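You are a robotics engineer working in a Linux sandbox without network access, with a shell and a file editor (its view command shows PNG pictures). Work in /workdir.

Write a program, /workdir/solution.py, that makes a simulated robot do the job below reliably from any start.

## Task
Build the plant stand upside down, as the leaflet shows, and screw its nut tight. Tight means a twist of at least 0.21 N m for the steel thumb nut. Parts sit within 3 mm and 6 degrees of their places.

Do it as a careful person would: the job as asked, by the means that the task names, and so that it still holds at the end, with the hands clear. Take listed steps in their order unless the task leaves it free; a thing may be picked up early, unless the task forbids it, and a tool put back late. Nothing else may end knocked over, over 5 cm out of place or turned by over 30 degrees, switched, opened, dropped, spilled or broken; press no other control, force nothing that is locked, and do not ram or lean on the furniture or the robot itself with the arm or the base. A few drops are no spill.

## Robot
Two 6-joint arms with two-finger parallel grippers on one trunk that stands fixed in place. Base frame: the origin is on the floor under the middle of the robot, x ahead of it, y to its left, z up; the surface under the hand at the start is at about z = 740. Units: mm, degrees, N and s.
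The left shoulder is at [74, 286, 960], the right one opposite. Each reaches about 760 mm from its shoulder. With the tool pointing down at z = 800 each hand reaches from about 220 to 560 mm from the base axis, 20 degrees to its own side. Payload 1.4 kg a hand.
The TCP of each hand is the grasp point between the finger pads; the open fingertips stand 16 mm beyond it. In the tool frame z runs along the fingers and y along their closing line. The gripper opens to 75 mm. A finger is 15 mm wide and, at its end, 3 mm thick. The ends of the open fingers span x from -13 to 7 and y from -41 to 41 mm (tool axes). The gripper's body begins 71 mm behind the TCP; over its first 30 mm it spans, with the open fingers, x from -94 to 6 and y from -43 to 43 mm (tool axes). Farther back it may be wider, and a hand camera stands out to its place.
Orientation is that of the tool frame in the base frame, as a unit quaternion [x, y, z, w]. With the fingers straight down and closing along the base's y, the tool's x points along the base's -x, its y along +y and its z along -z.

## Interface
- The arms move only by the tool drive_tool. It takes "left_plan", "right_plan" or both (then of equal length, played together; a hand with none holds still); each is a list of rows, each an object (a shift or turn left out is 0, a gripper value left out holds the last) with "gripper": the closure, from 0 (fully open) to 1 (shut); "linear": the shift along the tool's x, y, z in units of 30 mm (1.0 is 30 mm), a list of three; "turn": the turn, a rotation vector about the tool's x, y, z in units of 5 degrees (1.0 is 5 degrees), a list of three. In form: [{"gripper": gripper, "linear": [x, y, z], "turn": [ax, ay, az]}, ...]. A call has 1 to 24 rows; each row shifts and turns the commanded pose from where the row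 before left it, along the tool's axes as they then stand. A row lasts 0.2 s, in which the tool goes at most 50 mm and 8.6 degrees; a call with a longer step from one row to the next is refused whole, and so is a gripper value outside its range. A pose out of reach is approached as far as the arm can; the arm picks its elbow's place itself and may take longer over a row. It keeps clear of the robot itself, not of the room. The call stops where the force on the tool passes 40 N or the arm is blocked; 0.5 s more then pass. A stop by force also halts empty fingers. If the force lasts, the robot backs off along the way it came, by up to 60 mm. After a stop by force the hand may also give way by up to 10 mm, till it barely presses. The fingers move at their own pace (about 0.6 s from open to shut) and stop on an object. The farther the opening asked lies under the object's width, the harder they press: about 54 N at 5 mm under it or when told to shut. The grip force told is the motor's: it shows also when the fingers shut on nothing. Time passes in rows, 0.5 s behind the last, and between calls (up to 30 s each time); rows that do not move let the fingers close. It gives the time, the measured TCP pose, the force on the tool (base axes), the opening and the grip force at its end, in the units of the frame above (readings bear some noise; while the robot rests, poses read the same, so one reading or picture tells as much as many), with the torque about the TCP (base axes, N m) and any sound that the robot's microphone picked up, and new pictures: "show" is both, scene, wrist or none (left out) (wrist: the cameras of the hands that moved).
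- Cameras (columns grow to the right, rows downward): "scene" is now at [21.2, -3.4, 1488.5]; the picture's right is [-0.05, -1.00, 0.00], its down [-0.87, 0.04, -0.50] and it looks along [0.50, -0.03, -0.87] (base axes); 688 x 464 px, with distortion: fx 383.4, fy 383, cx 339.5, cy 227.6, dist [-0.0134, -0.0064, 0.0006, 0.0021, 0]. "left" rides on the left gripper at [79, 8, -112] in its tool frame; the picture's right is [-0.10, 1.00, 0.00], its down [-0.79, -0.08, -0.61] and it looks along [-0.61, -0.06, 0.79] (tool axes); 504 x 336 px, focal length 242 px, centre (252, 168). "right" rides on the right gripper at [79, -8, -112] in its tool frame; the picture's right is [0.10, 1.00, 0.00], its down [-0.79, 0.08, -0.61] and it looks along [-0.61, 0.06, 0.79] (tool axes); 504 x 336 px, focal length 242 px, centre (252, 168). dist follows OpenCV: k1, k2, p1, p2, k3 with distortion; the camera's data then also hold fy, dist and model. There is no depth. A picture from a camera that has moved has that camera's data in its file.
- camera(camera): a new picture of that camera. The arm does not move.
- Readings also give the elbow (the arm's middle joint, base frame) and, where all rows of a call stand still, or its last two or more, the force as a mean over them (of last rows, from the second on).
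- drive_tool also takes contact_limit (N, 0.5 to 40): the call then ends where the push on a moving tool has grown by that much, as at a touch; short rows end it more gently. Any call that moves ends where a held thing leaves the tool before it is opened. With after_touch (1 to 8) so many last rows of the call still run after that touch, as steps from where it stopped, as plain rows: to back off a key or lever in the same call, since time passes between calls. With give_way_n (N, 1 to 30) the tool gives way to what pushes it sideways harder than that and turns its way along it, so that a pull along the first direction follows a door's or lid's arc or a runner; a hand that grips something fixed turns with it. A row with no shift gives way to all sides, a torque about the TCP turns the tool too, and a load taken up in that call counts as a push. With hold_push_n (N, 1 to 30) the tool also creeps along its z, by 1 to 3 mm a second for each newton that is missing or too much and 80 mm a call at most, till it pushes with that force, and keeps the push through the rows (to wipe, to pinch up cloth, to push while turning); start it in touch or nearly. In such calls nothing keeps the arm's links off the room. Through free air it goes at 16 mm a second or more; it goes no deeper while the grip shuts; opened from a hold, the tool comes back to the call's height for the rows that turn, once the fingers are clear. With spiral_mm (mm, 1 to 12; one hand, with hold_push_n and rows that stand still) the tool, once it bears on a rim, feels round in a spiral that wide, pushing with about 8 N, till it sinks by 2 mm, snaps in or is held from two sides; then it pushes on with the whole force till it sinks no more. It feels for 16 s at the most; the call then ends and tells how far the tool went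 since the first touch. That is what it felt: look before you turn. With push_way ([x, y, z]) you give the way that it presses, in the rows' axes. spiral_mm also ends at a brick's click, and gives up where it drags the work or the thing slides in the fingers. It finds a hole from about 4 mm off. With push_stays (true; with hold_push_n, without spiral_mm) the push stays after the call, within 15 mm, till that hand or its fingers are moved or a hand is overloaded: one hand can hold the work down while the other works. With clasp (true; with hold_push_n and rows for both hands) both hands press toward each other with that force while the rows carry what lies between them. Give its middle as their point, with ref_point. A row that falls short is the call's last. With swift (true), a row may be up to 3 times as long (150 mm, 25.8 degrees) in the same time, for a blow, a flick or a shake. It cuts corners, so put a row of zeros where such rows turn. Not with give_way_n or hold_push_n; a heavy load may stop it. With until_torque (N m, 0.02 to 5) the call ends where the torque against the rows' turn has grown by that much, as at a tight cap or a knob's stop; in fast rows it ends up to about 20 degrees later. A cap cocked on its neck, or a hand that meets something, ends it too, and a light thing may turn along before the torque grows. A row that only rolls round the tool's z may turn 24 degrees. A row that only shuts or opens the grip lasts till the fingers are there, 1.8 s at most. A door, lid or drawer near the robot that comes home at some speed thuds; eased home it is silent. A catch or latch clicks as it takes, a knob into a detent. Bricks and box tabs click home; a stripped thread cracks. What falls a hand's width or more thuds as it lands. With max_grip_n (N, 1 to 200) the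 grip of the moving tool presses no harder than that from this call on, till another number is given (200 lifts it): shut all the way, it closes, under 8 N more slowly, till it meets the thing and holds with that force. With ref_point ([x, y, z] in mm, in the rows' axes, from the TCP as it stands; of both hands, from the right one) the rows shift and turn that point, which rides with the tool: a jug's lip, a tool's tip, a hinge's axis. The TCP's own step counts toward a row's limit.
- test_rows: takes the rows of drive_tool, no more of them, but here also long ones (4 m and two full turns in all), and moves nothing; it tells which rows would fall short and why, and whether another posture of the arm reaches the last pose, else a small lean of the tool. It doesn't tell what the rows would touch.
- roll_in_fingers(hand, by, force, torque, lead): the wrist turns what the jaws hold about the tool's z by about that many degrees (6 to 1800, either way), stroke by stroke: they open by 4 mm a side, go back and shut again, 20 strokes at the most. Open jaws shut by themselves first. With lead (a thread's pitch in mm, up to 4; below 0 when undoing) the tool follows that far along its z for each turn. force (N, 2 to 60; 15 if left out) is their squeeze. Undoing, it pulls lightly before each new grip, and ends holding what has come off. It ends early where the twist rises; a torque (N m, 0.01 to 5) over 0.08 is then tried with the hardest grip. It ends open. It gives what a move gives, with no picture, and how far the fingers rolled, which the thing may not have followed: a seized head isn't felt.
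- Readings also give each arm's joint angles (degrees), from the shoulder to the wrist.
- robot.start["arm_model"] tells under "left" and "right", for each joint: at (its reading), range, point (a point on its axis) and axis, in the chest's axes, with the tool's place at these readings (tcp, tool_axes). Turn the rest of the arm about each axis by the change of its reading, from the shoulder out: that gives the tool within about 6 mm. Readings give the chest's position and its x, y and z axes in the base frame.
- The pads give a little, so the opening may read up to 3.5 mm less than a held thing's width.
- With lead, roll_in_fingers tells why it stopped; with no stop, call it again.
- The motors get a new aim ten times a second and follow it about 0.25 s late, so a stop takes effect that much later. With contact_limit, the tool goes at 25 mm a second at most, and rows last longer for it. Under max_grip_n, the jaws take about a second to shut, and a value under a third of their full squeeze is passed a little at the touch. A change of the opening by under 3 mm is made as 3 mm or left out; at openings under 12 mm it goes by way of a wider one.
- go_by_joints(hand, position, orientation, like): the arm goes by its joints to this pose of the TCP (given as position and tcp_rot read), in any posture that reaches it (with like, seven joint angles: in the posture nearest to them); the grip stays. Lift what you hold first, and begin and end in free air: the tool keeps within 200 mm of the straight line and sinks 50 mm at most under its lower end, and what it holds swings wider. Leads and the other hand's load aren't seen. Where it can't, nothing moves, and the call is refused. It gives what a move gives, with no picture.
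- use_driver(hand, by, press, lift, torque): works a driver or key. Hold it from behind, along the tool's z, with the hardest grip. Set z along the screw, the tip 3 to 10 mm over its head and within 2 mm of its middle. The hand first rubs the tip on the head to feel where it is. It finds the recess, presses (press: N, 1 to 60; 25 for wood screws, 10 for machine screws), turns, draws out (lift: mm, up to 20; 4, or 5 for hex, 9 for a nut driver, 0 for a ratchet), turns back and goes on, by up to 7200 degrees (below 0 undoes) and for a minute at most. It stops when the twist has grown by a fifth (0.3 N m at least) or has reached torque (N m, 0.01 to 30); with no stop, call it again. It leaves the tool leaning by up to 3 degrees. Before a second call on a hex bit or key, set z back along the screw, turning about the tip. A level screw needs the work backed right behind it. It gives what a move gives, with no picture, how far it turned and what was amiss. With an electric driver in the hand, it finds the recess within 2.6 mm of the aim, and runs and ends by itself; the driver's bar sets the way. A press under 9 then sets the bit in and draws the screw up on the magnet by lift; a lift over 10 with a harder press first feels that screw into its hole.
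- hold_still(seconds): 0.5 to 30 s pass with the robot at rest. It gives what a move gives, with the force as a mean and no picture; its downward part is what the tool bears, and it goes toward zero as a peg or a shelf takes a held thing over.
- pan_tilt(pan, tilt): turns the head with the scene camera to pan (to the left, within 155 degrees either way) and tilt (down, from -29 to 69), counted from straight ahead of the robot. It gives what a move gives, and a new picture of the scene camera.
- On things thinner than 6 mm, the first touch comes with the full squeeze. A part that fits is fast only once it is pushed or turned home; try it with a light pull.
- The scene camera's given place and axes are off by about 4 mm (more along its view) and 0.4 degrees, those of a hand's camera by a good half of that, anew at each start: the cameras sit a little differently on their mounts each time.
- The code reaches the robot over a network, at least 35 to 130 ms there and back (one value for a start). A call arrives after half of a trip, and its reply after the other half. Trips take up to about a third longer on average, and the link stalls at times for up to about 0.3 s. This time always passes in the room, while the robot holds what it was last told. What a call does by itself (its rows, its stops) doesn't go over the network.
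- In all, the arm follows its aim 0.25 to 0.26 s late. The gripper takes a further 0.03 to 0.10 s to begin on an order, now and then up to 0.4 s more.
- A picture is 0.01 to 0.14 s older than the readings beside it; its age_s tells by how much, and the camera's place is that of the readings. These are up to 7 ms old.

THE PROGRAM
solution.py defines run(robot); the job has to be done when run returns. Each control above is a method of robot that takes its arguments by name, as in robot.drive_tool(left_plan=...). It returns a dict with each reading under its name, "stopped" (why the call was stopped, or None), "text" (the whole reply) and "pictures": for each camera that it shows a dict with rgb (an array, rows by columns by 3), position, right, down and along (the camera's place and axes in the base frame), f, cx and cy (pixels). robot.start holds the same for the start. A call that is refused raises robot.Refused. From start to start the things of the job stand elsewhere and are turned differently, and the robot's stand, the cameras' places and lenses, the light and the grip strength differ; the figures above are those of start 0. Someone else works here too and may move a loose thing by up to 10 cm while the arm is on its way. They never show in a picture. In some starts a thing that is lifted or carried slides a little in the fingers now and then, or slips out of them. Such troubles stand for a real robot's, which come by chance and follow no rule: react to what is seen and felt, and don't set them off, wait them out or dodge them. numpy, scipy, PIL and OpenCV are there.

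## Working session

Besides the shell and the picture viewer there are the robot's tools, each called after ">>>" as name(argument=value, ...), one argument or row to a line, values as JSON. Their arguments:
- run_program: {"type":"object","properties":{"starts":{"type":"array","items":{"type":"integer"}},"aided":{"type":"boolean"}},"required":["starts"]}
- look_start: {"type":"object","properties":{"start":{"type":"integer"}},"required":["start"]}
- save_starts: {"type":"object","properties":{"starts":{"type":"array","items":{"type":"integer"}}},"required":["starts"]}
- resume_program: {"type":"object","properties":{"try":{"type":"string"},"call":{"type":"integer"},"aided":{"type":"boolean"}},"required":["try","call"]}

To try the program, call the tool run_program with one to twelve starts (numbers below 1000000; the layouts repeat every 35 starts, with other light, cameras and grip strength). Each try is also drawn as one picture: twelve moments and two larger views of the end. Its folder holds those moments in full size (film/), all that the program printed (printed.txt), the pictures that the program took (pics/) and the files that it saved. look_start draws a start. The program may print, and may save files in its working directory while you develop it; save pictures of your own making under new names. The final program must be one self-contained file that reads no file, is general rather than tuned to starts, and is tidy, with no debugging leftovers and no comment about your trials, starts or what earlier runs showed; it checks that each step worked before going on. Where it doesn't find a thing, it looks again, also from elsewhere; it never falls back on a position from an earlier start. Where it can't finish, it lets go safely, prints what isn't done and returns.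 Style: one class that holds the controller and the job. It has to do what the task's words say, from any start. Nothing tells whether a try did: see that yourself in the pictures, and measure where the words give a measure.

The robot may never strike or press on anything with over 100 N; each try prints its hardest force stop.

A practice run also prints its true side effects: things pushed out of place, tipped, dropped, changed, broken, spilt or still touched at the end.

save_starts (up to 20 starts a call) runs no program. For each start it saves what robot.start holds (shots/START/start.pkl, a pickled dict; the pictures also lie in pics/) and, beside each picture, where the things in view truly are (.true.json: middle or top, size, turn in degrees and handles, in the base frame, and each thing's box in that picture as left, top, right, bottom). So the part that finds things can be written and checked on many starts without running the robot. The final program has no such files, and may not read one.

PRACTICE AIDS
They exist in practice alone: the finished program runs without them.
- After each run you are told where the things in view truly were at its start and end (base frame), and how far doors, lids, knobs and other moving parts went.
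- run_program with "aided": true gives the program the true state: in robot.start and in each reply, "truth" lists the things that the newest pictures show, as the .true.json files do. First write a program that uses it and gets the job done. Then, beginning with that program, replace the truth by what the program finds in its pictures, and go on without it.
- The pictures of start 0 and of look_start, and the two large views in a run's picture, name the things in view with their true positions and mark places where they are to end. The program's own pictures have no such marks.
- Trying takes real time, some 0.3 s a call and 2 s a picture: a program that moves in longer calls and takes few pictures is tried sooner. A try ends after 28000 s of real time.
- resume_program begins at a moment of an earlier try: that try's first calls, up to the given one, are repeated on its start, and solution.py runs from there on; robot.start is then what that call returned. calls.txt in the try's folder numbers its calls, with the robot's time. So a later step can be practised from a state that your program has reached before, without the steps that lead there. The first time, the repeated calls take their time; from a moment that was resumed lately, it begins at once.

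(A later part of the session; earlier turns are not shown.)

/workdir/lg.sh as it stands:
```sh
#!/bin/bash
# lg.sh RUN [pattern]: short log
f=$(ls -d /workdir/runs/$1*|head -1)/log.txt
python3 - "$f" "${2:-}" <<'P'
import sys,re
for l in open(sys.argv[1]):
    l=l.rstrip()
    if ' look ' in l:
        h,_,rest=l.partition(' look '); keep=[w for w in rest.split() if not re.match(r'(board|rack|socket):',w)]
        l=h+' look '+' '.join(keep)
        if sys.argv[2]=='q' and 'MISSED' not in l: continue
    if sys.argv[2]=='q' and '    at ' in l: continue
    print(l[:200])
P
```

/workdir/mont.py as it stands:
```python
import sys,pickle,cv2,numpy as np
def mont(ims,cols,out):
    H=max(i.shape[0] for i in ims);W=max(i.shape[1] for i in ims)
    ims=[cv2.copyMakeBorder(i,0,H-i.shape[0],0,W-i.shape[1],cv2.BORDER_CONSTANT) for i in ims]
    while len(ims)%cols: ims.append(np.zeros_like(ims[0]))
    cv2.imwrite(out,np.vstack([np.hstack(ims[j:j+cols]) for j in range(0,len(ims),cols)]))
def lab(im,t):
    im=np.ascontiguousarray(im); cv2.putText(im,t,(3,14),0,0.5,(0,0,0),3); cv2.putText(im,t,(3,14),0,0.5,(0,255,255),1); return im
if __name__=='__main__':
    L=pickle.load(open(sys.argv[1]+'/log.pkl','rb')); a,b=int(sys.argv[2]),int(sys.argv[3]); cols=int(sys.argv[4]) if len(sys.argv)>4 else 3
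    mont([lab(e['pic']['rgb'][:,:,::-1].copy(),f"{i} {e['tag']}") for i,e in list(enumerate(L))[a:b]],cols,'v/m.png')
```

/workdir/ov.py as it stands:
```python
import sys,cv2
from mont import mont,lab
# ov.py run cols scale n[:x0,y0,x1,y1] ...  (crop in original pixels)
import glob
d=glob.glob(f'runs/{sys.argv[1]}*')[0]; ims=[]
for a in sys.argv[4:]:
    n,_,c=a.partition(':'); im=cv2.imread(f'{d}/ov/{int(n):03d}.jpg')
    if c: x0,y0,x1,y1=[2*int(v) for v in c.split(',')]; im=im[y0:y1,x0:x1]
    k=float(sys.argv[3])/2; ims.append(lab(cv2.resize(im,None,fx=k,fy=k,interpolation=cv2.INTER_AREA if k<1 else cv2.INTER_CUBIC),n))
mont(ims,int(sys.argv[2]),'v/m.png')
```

```bash
cd /workdir; export OMP_NUM_THREADS=1 OPENBLAS_NUM_THREADS=1; ./lg.sh 018 | cut -c1-180 | head -40; cat t2.py; python truth.py | cut -c1-200
```

```text
[0 0s] find top True [528.6  40.2 752. ] yaw 91 tilt 0 board:0.65/129/1 top:0.74/199/0
[3 7s] look scene leg1:0.68/57/0 leg2:0.68/55/0 leg3:0.65/53/0 leg4:0.64/52/0
[3 7s] find top True [529.5  39.5 752. ] yaw 91 tilt 0 top:0.75/198/0
[3 7s] find cleat True [368.3 210.1 752. ] yaw 18 tilt 0 cleat:0.95/88/0
[3 7s] find pillar True [603.8 346.5 760.3] yaw 96 tilt 53 pillar:0.59/94/2
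[3 7s] find plate True [617.1 178.2 751.9] yaw 1 tilt 0 plate:0.92/45/0
[3 7s] find nut True [391.1 271.4 767.3] yaw -86 tilt 93 nut:0.72/20/0
[5 11s] look left doubt 1.3 top:0.69/170/2 cleat:0.89/105/5 pillar:0.39/139/1 WIDE-pillar:0.46/133/1 plate:0.92/74/0 nut:0.47/37/19 MISSED pillar
[7 15s] look left doubt 0.9 top:0.73/266/5 cleat:0.96/170/2 pillar:0.24/222/3 WIDE-pillar:0.26/232/4 plate:0.88/78/1 MISSED pillar
[9 20s] look left doubt 0.8 top:0.80/218/5 cleat:0.96/108/1 pillar:0.34/152/2 WIDE-pillar:0.36/149/2 plate:0.91/80/0 nut:0.40/44/2 WIDE-nut:0.46/45/4 MISSED pillar,nut
[12 26s] look right doubt 1.2 top:0.67/88/2 leg1:0.85/113/0 leg2:0.79/114/1 leg3:0.81/116/1 leg4:0.75/115/0 MISSED pillar,nut
[14 29s] look right doubt 0.7 top:0.79/241/5 leg1:0.72/129/2 leg2:0.76/121/1 leg3:0.71/98/1 leg4:0.76/52/0 plate:0.96/21/1 MISSED pillar,nut
[16 33s] look right doubt 0.6 top:0.69/226/1 cleat:0.92/50/0 pillar:0.37/100/2 WIDE-pillar:0.37/98/1 leg1:0.83/136/1 leg2:0.80/152/3 leg3:0.80/148/2 leg4:0.63/39/1 plate:0.83/48/0 
[17 38s] MARK begun
[19 41s] look left doubt 0.5 top:0.63/113/2 leg1:0.72/78/1 nut:0.37/61/8 WIDE-nut:0.39/61/4 MISSED pillar,nut
[19 41s] find cleat True [369.4 210.2 752.3] yaw 17 tilt 1 cleat:0.93/259/5
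[19 41s] take cleat left lean 45 [-43.1   0.   19.3]
   [21] drive_tool: left hand out of reach, approached as far as the arm can: row 9 (row 9: the arm would meet the robot's body; short by 4.0 mm and 3.0 degrees)
[21 74s] TRAVEL FAILED left [311.6 193.  813. ]
   [22] drive_tool: left hand out of reach, approached as far as the arm can: row 1 (row 1: the arm would meet the robot's body; short by 4.0 mm and 2.0 degrees)
[22 75s] TRAVEL FAILED left [311.6 193.  813. ]
[22 75s]  took False gap 70.0
[24 77s] look left doubt 0.6 top:0.73/227/5 pillar:0.32/120/2 WIDE-pillar:0.36/122/3 plate:0.87/55/0 nut:0.48/57/4 WIDE-nut:0.53/57/4 MISSED pillar
[24 77s] find cleat True [349.9 204.2 752.2] yaw 17 tilt 0 cleat:0.66/206/1
[24 77s] take cleat left lean 45 [-43.1   0.   19.3]
   [25] drive_tool: left hand out of reach, approached as far as the arm can: row 4 (row 4: the arm would meet the robot's body; short by 13.0 mm and 5.0 degrees)
[25 108s] TRAVEL FAILED left [292.3 186.1 812.8]
   [26] drive_tool: left hand out of reach, approached as far as the arm can: row 1 (row 1: the arm would meet the robot's body; short by 6.0 mm and 2.0 degrees)
[26 109s] TRAVEL FAILED left [292.3 186.1 812.8]
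[26 109s]  took False gap 70.0
[28 112s] look left doubt 0.6 pillar:0.38/76/5 WIDE-pillar:0.40/65/3 plate:0.95/21/0 nut:0.42/52/1 WIDE-nut:0.44/49/1 MISSED pillar
[28 112s] find cleat True [369.6 210.4 752. ] yaw 17 tilt 0 cleat:0.97/295/0
[28 112s] take cleat left lean 45 [-43.1   0.   19.3]
   [29] drive_tool: left hand out of reach, approached as far as the arm can: row 12 (row 12: the arm would meet the robot's body; short by 2.0 mm and 6.0 degrees)
[29 146s] TRAVEL FAILED left [311.9 192.3 812.6]
   [30] drive_tool: left hand out of reach, approached as far as the arm can: row 2 (row 2: the arm would meet the robot's body; short by 2.0 mm and 6.0 degrees)
[30 146s] TRAVEL FAILED left [311.9 192.3 812.6]
[30 146s]  took False gap 70.0
[32 148s] look left doubt 0.5 top:0.74/232/1 pillar:0.37/114/2 WIDE-pillar:0.37/115/1 plate:0.85/48/1 nut:0.44/56/5 WIDE-nut:0.53/54/4 MISSED pillar
[32 148s] find cleat True [349.7 204.3 752.1] yaw 17 tilt 0 cleat:0.65/208/0
from lib import *
for i in range(35):
    b=ideal(i); t=time.time(); s=f'{i:2d} '
    for n in('cleat','pillar','leg1','plate','nut'):
        c=b.choose(n,b.ways_in(n)); s+=describe(b,n,c).ljust(26)
        p,seats,_=SEATS[kind_of(n)]; b.put(n,p,seats[c[4] if c else 0],spread(.1,.1)); b.fitted.append(n)
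    print(s,f'{time.time()-t:.0f}s',flush=True)
 0 top(475,-70,z752,-90) cl(290,-24,z752,-125) pil(392,184,z752,80) pl(538,86,z752,-5) nut(360,305,z752,-73) LH(434,-324,z752,-90) PH(515,220,z752,-90) B(435,-70,z740,-90)  
 1 top(527,-132,z752,-89) cl(362,-39,z752,-89) pil(495,291,z740,13) pl(588,36,z752,-110) nut(467,123,z752,-59) LH(490,-387,z752,-89) PH(563,158,z752,-89)  
 2 top(408,170,z752,179) cl(322,342,z752,107) pl(549,199,z752,-90) nut(423,411,z752,-17) LH(477,-225,z752,-90) PH(559,319,z752,-90) B(478,29,z740,-90)  
 3 top(308,-13,z752,109) cl(234,193,z752,6) pil(424,371,z752,72) pl(521,17,z752,66) nut(269,338,z752,-119) LH(397,-261,z752,-87) PH(446,287,z752,-87) B(383,-7,z740,-87)  {'plant stand leaflet'}
 4 top(425,80,z752,-90) cl(264,267,z752,-180) pil(347,347,z747,10 T86) pl(533,266,z752,-85) nut(396,496,z740,-96) LH(384,-174,z752,-90) PH(465,370,z752,-90) B(385,80,z740,-90)  
 5 top(525,80,z752,-90) cl(399,293,z752,29) pil(598,449,z752,134) pl(605,246,z752,-56) nut(510,496,z740,-80) LH(484,-174,z752,-90) PH(565,370,z752,-90) B(485,80,z740,-90)  
 6 top(428,40,z752,-90) cl(289,215,z752,-114) pil(457,552,z735,60 T86) pl(498,219,z752,63) nut(264,382,z752,-124) LH(385,-213,z752,-90) PH(470,330,z752,-90) B(388,41,z740,-90)  {'plant stand leaflet'}
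 7 top(529,-15,z752,-89) cl(353,108,z752,-96) pil(376,335,z752,36) pl(537,134,z752,-21) nut(355,242,z752,82) LH(493,-270,z752,-89) PH(564,275,z752,-89) B(489,-16,z740,-89)  
 8 top(475,-20,z752,-90) cl(331,53,z752,-68) pil(444,390,z737,45 T93) pl(541,133,z752,80) nut(553,357,z752,43) LH(434,-274,z752,-90) PH(515,270,z752,-90) B(435,-20,z740,-90)  
 9 top(530,42,z752,-89) cl(370,214,z752,-163) pl(618,181,z752,-13) nut(396,284,z752,-103) LH(493,-212,z752,-89) PH(565,333,z752,-89) B(490,42,z740,-89)  
10 top(527,0,z752,-92) cl(386,100,z752,-74) pil(385,288,z752,26) pl(597,143,z752,-11) nut(485,353,z752,-138) LH(479,-253,z752,-92) PH(574,289,z752,-92) B(487,1,z740,-92)  
11 top(478,-74,z752,-89) cl(300,53,z752,83) pil(403,374,z740,-179 T90) pl(484,114,z752,43) nut(428,252,z752,60) LH(442,-329,z752,-89) PH(513,217,z752,-89) B(438,-75,z740,-89)  
12 top(525,30,z752,-90) cl(359,234,z752,-1) pil(585,200,z747,87 T86) pl(630,193,z752,66) nut(502,418,z752,40) LH(484,-224,z752,-90) PH(565,320,z752,-90) B(485,30,z740,-90)  
13 top(528,-14,z752,-90) cl(329,152,z752,-82) pil(529,342,z752,-54) pl(601,126,z752,-114) nut(417,383,z752,-77) LH(488,-268,z752,-90) PH(568,276,z752,-90) B(488,-14,z740,-90)  
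14 top(343,-124,z752,104) cl(371,101,z752,136) pil(459,377,z735,-96 T86) pl(504,-114,z752,-10) nut(302,282,z752,-157) LH(428,-360,z752,-90) PH(509,185,z752,-90) B(429,-106,z740,-90)  
15 top(427,59,z752,-90) cl(250,271,z752,-104) pil(472,452,z752,-59) pl(456,229,z752,-90) nut(336,437,z752,-95) LH(388,-195,z752,-90) PH(465,350,z752,-90) B(387,59,z740,-90)  {'plant stand leaflet'}
16 top(346,9,z752,-66) cl(280,302,z752,-92) pil(448,349,z752,87) pl(543,-77,z752,18) nut(360,379,z752,30) LH(427,-253,z752,-91) PH(515,289,z752,-91) B(431,1,z740,-91)  
17 top(525,40,z752,-87) cl(361,205,z752,122) pil(602,395,z752,132) pl(582,204,z752,-92) nut(369,402,z752,-29) LH(495,-215,z752,-87) PH(552,332,z752,-87) B(485,38,z740,-87)  
18 top(478,45,z752,-89) cl(301,223,z752,-3) pil(438,403,z752,157) pl(583,179,z752,-89) nut(310,355,z752,82) LH(444,-210,z752,-89) PH(511,336,z752,-89) B(438,44,z740,-89)  
19 top(526,23,z752,-89) cl(326,75,z752,-95) pil(432,356,z747,-74 T86) pl(547,179,z752,-23) nut(439,313,z752,153) LH(489,-232,z752,-89) PH(561,314,z752,-89) B(486,22,z740,-89)  
20 top(429,-37,z752,-89) cl(258,11,z752,-115) pil(332,197,z747,96 T86) pl(522,136,z752,34) nut(486,331,z752,20) LH(391,-291,z752,-89) PH(465,254,z752,-89) B(389,-37,z740,-89)  {'plant stand leaflet'}
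21 top(305,-43,z752,-131) cl(301,178,z752,-117) pil(481,336,z752,29) pl(511,128,z752,134) nut(389,211,z752,154) LH(402,-301,z752,-90) PH(483,243,z752,-90) B(403,-47,z740,-90)  {'plant stand leaflet'}
22 top(525,30,z752,-90) cl(374,86,z752,-76) pil(542,382,z752,-108) pl(614,190,z752,129) nut(432,443,z734,108 T36) LH(484,-224,z752,-90) PH(565,320,z752,-90) B(485,30,z740,-90)  
23 top(530,-76,z752,-91) cl(371,20,z752,-58) pil(452,351,z740,30) pl(625,75,z752,-116) nut(375,203,z752,-162) LH(483,-329,z752,-91) PH(576,213,z752,-91)  
24 top(425,30,z752,-90) cl(288,194,z752,-166) pil(320,374,z752,139) pl(512,189,z752,-123) nut(439,409,z752,3) LH(384,-224,z752,-90) PH(465,320,z752,-90) B(385,30,z740,-90)  {'plant stand leaflet'}
25 top(527,8,z752,-88) cl(368,-27,z752,91) pil(476,234,z752,-76) pl(613,177,z752,114) nut(404,362,z752,78) LH(494,-248,z752,-88) PH(557,299,z752,-88) B(487,6,z740,-88)  
26 top(352,45,z752,172) cl(334,254,z752,-37) pil(479,309,z752,-126) pl(588,202,z752,170) nut(585,414,z752,-31) LH(458,-209,z752,-91) PH(545,334,z752,-91) B(462,44,z740,-91)  
27 top(303,-47,z752,-83) cl(327,193,z752,-89) pil(278,436,z735,-64 T86) pl(512,-50,z752,-159) nut(258,291,z752,129) LH(394,-280,z752,-89) PH(466,265,z752,-89) B(391,-26,z740,-89)  {'plant stand leafle
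28 top(351,-43,z752,68) cl(353,166,z752,-174) pil(447,260,z752,89) pl(512,12,z752,-175) nut(363,271,z752,-123) LH(434,-297,z752,-90) PH(518,246,z752,-90) B(436,-43,z740,-90)  {'plant stand leaflet'}
29 top(349,92,z752,94) cl(393,286,z752,113) pil(471,478,z732,-169 T93) pl(542,131,z752,14) nut(310,435,z752,-61) LH(414,-183,z752,-92) PH(516,357,z752,-92) B(425,71,z740,-92)  
30 top(426,-68,z752,-83) cl(294,-88,z752,-87) pil(285,135,z752,71) pl(448,77,z752,-87) nut(289,242,z752,-53) LH(396,-350,z752,-87) PH(453,197,z752,-87) B(386,-96,z740,-87)  {'plant stand leaflet'}
31 top(475,-20,z752,-90) cl(333,189,z752,-149) pil(579,243,z752,-3) pl(555,129,z752,-40) nut(432,401,z740,151) LH(434,-274,z752,-90) PH(515,270,z752,-90) B(435,-20,z740,-90)  {'plant stand leaflet'}
32 top(272,-401,z752,-136) cl(204,-226,z752,-41) pil(434,-11,z752,86) pl(446,-320,z752,-25) nut(507,-96,z752,-68) LH(60,-546,z752,-136) PH(510,-230,z752,-136) B(245,-372,z740,-136)  {'plant stand leaf
33 top(525,30,z752,-90) cl(370,181,z752,-78) pil(371,398,z752,-111) pl(608,200,z752,-142) nut(359,310,z752,-37) LH(484,-224,z752,-90) PH(565,320,z752,-90) B(485,30,z740,-90)  
34 top(525,30,z752,-90) cl(478,237,z752,83) pil(498,380,z752,-101) pl(635,172,z752,-8) nut(364,315,z752,-10) LH(484,-224,z752,-90) PH(565,320,z752,-90) B(485,30,z740,-90)  
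{('steel thumb nut', (30.0, 30.0, 17.0)), ('plant stand board', (800.0, 320.0, 12.0)), ('plant stand leaflet', (420.0, 193.0, 265.0)), ('brass leg plate', (60.0, 60.0, 12.0)), ('curved walnut leg', (1
0 [267.7, 60.4, 977.4] [239.1, -492.7, 975.0] [-2.9, 60.0] [  21.2   -3.4 1488.5] 383.4 242.2 [-0.1, -0.1, 959.8]
1 [291.0, 415.2, 975.0] [218.5, -501.0, 1030.0] [-7.8, 54.3] [  26.9  -10.  1495.5] 306.0 242.2 [0.1, 0.1, 960.0]
2 [311.9, 243.0, 976.0] [293.1, -411.5, 975.4] [-8.0, 54.4] [  26.8  -10.1 1495.4] 293.8 242.2 [-0.0, 0.1, 959.9]
3 [304.4, 137.7, 976.6] [306.8, -127.2, 976.0] [3.3, 64.7] [  15.6    3.5 1483.2] 368.4 242.2 [0.2, 0.0, 959.9]
4 [272.0, 193.6, 1031.2] [297.5, -406.8, 972.4] [22.4, 68.8] [   6.1   21.5 1479.1] 300.7 242.2 [-0.1, -0.1, 959.9]
5 [331.5, 213.9, 976.0] [292.5, -416.9, 974.2] [6.5, 59.7] [  21.2    7.7 1488.9] 289.8 242.2 [-0.1, 0.1, 960.1]
6 [355.4, 225.7, 975.5] [289.3, -423.3, 973.0] [3.9, 56.4] [  25.1    4.7 1492.8] 310.0 242.2 [0.0, 0.0, 960.0]
7 [260.2, 83.2, 1013.5] [259.0, -466.8, 974.0] [6.6, 56.7] [  24.5    8.2 1492.4] 345.1 242.2 [-0.1, 0.2, 959.9]
8 [307.2, 124.5, 976.3] [265.9, -463.5, 1013.4] [3.3, 58.0] [  23.4    4.  1490.9] 287.6 242.2 [0.1, 0.0, 959.9]
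9 [342.9, 194.4, 976.4] [273.3, -446.1, 1017.8] [-2.8, 57.6] [  23.9   -3.4 1491.4] 330.0 242.2 [0.1, -0.2, 960.0]
10 [301.3, 141.5, 976.6] [267.0, -459.1, 974.4] [4.8, 58.2] [  23.1    5.8 1490.5] 370.5 242.2 [0.0, 0.0, 960.0]
11 [317.2, 100.6, 977.1] [245.3, -483.0, 974.8] [-1.8, 58.7] [  22.8   -2.2 1490.1] 372.3 242.2 [0.0, 0.0, 960.2]
12 [300.1, 145.7, 976.4] [275.5, -447.7, 974.3] [-2.6, 58.5] [  22.8   -3.1 1490.2] 293.3 242.2 [-0.1, 0.0, 959.9]
13 [307.5, 133.2, 977.2] [267.1, -457.3, 974.9] [-2.9, 57.1] [  24.4   -3.6 1491.9] 343.5 242.2 [0.0, -0.0, 960.0]
14 [264.4, 73.6, 976.5] [230.5, -502.3, 976.0] [-1.7, 62.9] [  17.8   -1.9 1485.2] 322.8 242.2 [0.0, -0.2, 960.0]
15 [340.6, 244.0, 976.5] [293.9, -415.9, 974.6] [9.4, 60.3] [  20.1   10.9 1488.2] 335.5 242.2 [-0.0, -0.1, 960.0]
16 [295.9, 157.4, 976.6] [273.0, -446.8, 1005.4] [-1.0, 62.9] [ 1.7800e+01 -1.2000e+00  1.4851e+03] 348.5 242.2 [0.0, 0.1, 959.9]
17 [286.4, 169.9, 1003.5] [280.7, -436.2, 1016.7] [4.4, 55.8] [  25.8    5.5 1493.5] 312.6 242.2 [0.0, -0.2, 959.8]
18 [348.7, 259.1, 976.7] [314.7, -109.6, 976.3] [9.8, 58.1] [  22.5   11.8 1490.8] 330.6 242.2 [0.2, 0.0, 960.0]
19 [253.5, 101.1, 1015.8] [272.3, -452.2, 974.6] [17.7, 62.0] [  15.8   19.7 1486.1] 292.3 242.2 [-0.1, 0.2, 960.1]
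20 [308.7, 124.5, 974.9] [293.5, -156.8, 976.5] [-9.9, 62.3] [  17.6  -11.1 1485.9] 300.7 242.2 [-0.0, -0.1, 960.1]
21 [317.9, 99.7, 976.8] [303.0, -137.3, 1002.5] [-4.3, 65.1] [  14.9   -4.6 1482.8] 366.7 242.2 [-0.1, -0.1, 960.0]
22 [293.0, 159.9, 1028.2] [282.0, -438.1, 997.8] [16.3, 52.5] [  26.3   21.2 1497.8] 326.8 242.2 [-0.0, -0.0, 960.0]
23 [278.1, 440.6, 975.6] [244.5, -487.9, 975.2] [9.5, 56.4] [  24.3   11.8 1492.8] 295.5 242.2 [0.0, -0.1, 960.0]
24 [333.6, 212.2, 976.3] [282.7, -434.3, 973.6] [5.8, 59.5] [  21.5    6.9 1489.1] 303.3 242.2 [-0.1, -0.2, 960.2]
25 [306.4, 130.9, 1014.5] [265.5, -456.8, 1005.3] [14.3, 52.5] [  27.    18.5 1497.8] 315.0 242.2 [-0.0, -0.1, 959.8]
26 [298.8, 153.2, 976.9] [320.0, -99.9, 975.6] [7.8, 60.5] [  20.     9.  1487.9] 297.7 242.2 [0.0, -0.0, 960.1]
27 [315.1, 108.2, 976.9] [294.5, -157.3, 1025.5] [5.3, 64.8] [  15.3    5.7 1483.1] 300.1 242.2 [0.0, -0.1, 959.9]
28 [273.0, 443.8, 975.2] [342.7, -197.2, 976.1] [0.7, 62.7] [1.8100e+01 7.0000e-01 1.4855e+03] 326.4 242.2 [-0.0, -0.1, 960.1]
29 [304.3, 250.2, 976.0] [295.9, -407.7, 974.8] [6.7, 57.8] [  23.3    8.1 1491.1] 377.5 242.2 [0.0, 0.1, 960.1]
30 [270.9, 26.1, 977.2] [323.2, -227.5, 976.3] [-20.3, 53.6] [  23.7  -25.8 1496.5] 291.2 242.2 [-0.0, 0.1, 960.0]
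31 [298.3, 148.1, 976.4] [314.5, -108.9, 976.1] [3.1, 58.3] [  23.2    3.8 1490.6] 372.1 242.2 [-0.0, 0.1, 959.9]
32 [271.7, -22.7, 977.5] [85.4, -641.1, 977.9] [-44.6, 60.7] [ 1.3000e+00 -4.6700e+01  1.4876e+03] 331.7 242.2 [0.2, -0.2, 959.9]
33 [297.5, 152.2, 1013.2] [276.0, -443.6, 974.4] [7.2, 53.7] [  27.5    9.3 1496.3] 325.2 242.2 [-0.0, -0.0, 959.9]
34 [292.3, 161.2, 976.8] [274.9, -446.4, 974.8] [1.7, 55.0] [  26.8    2.1 1494.6] 354.2 242.2 [-0.1, 0.1, 960.1]
```

```bash
cd /workdir; export OMP_NUM_THREADS=1 OPENBLAS_NUM_THREADS=1; python ov.py 018 2 1.3 3 7 19 24
```

```text
(no output)
```

View /workdir/v/m.png

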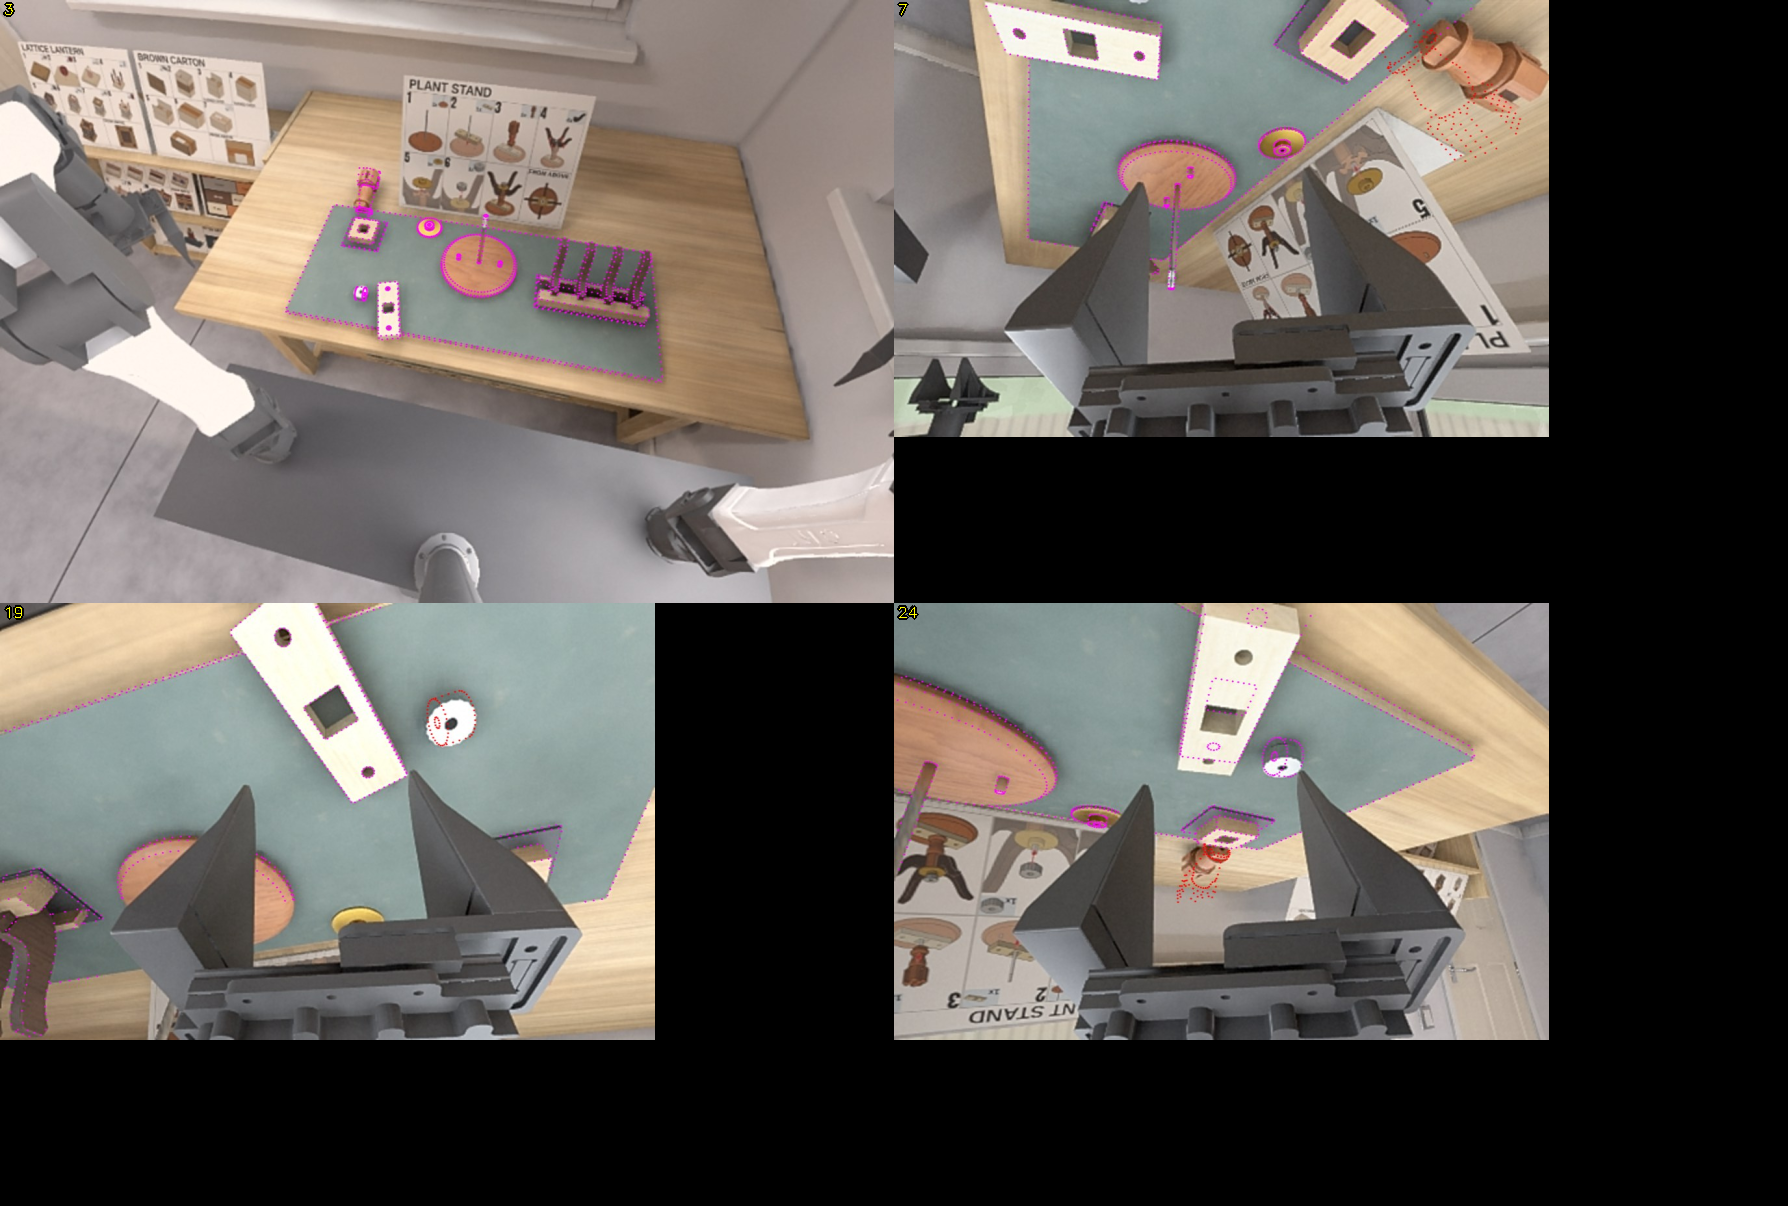

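```bash
cd /workdir; ls; wc -l p/*.py
```

```text
c1.pkl
c1.py
c2.pkl
c2.py
c3.py
c4.py
c5.pkl
c5.py
c6.pkl
c6.py
c7.py
cal.py
dev.py
ed.py
f1.py
g1.py
g2.py
job.py
k0.py
k1.py
k2.py
lg.sh
lib.py
mk.sh
mont.py
ov.py
p
pics
plot.py
runs
s1.py
s2.py
shapefit.py
shots
solution.py
src
start0
t1.py
t2.py
t3.py
t4.py
t5.py
truth.py
v
x1.py
zo.py
zoom.py
  206 p/10_geometry.py
  201 p/20_shapes.py
   53 p/25_hand.py
  155 p/30_vision.py
  115 p/35_colour.py
   65 p/37_grasps.py
  169 p/40_state.py
  230 p/50_seeing.py
  224 p/60_moving.py
  122 p/70_planning.py
  303 p/80_job.py
    3 p/90_run.py
 1846 total
```

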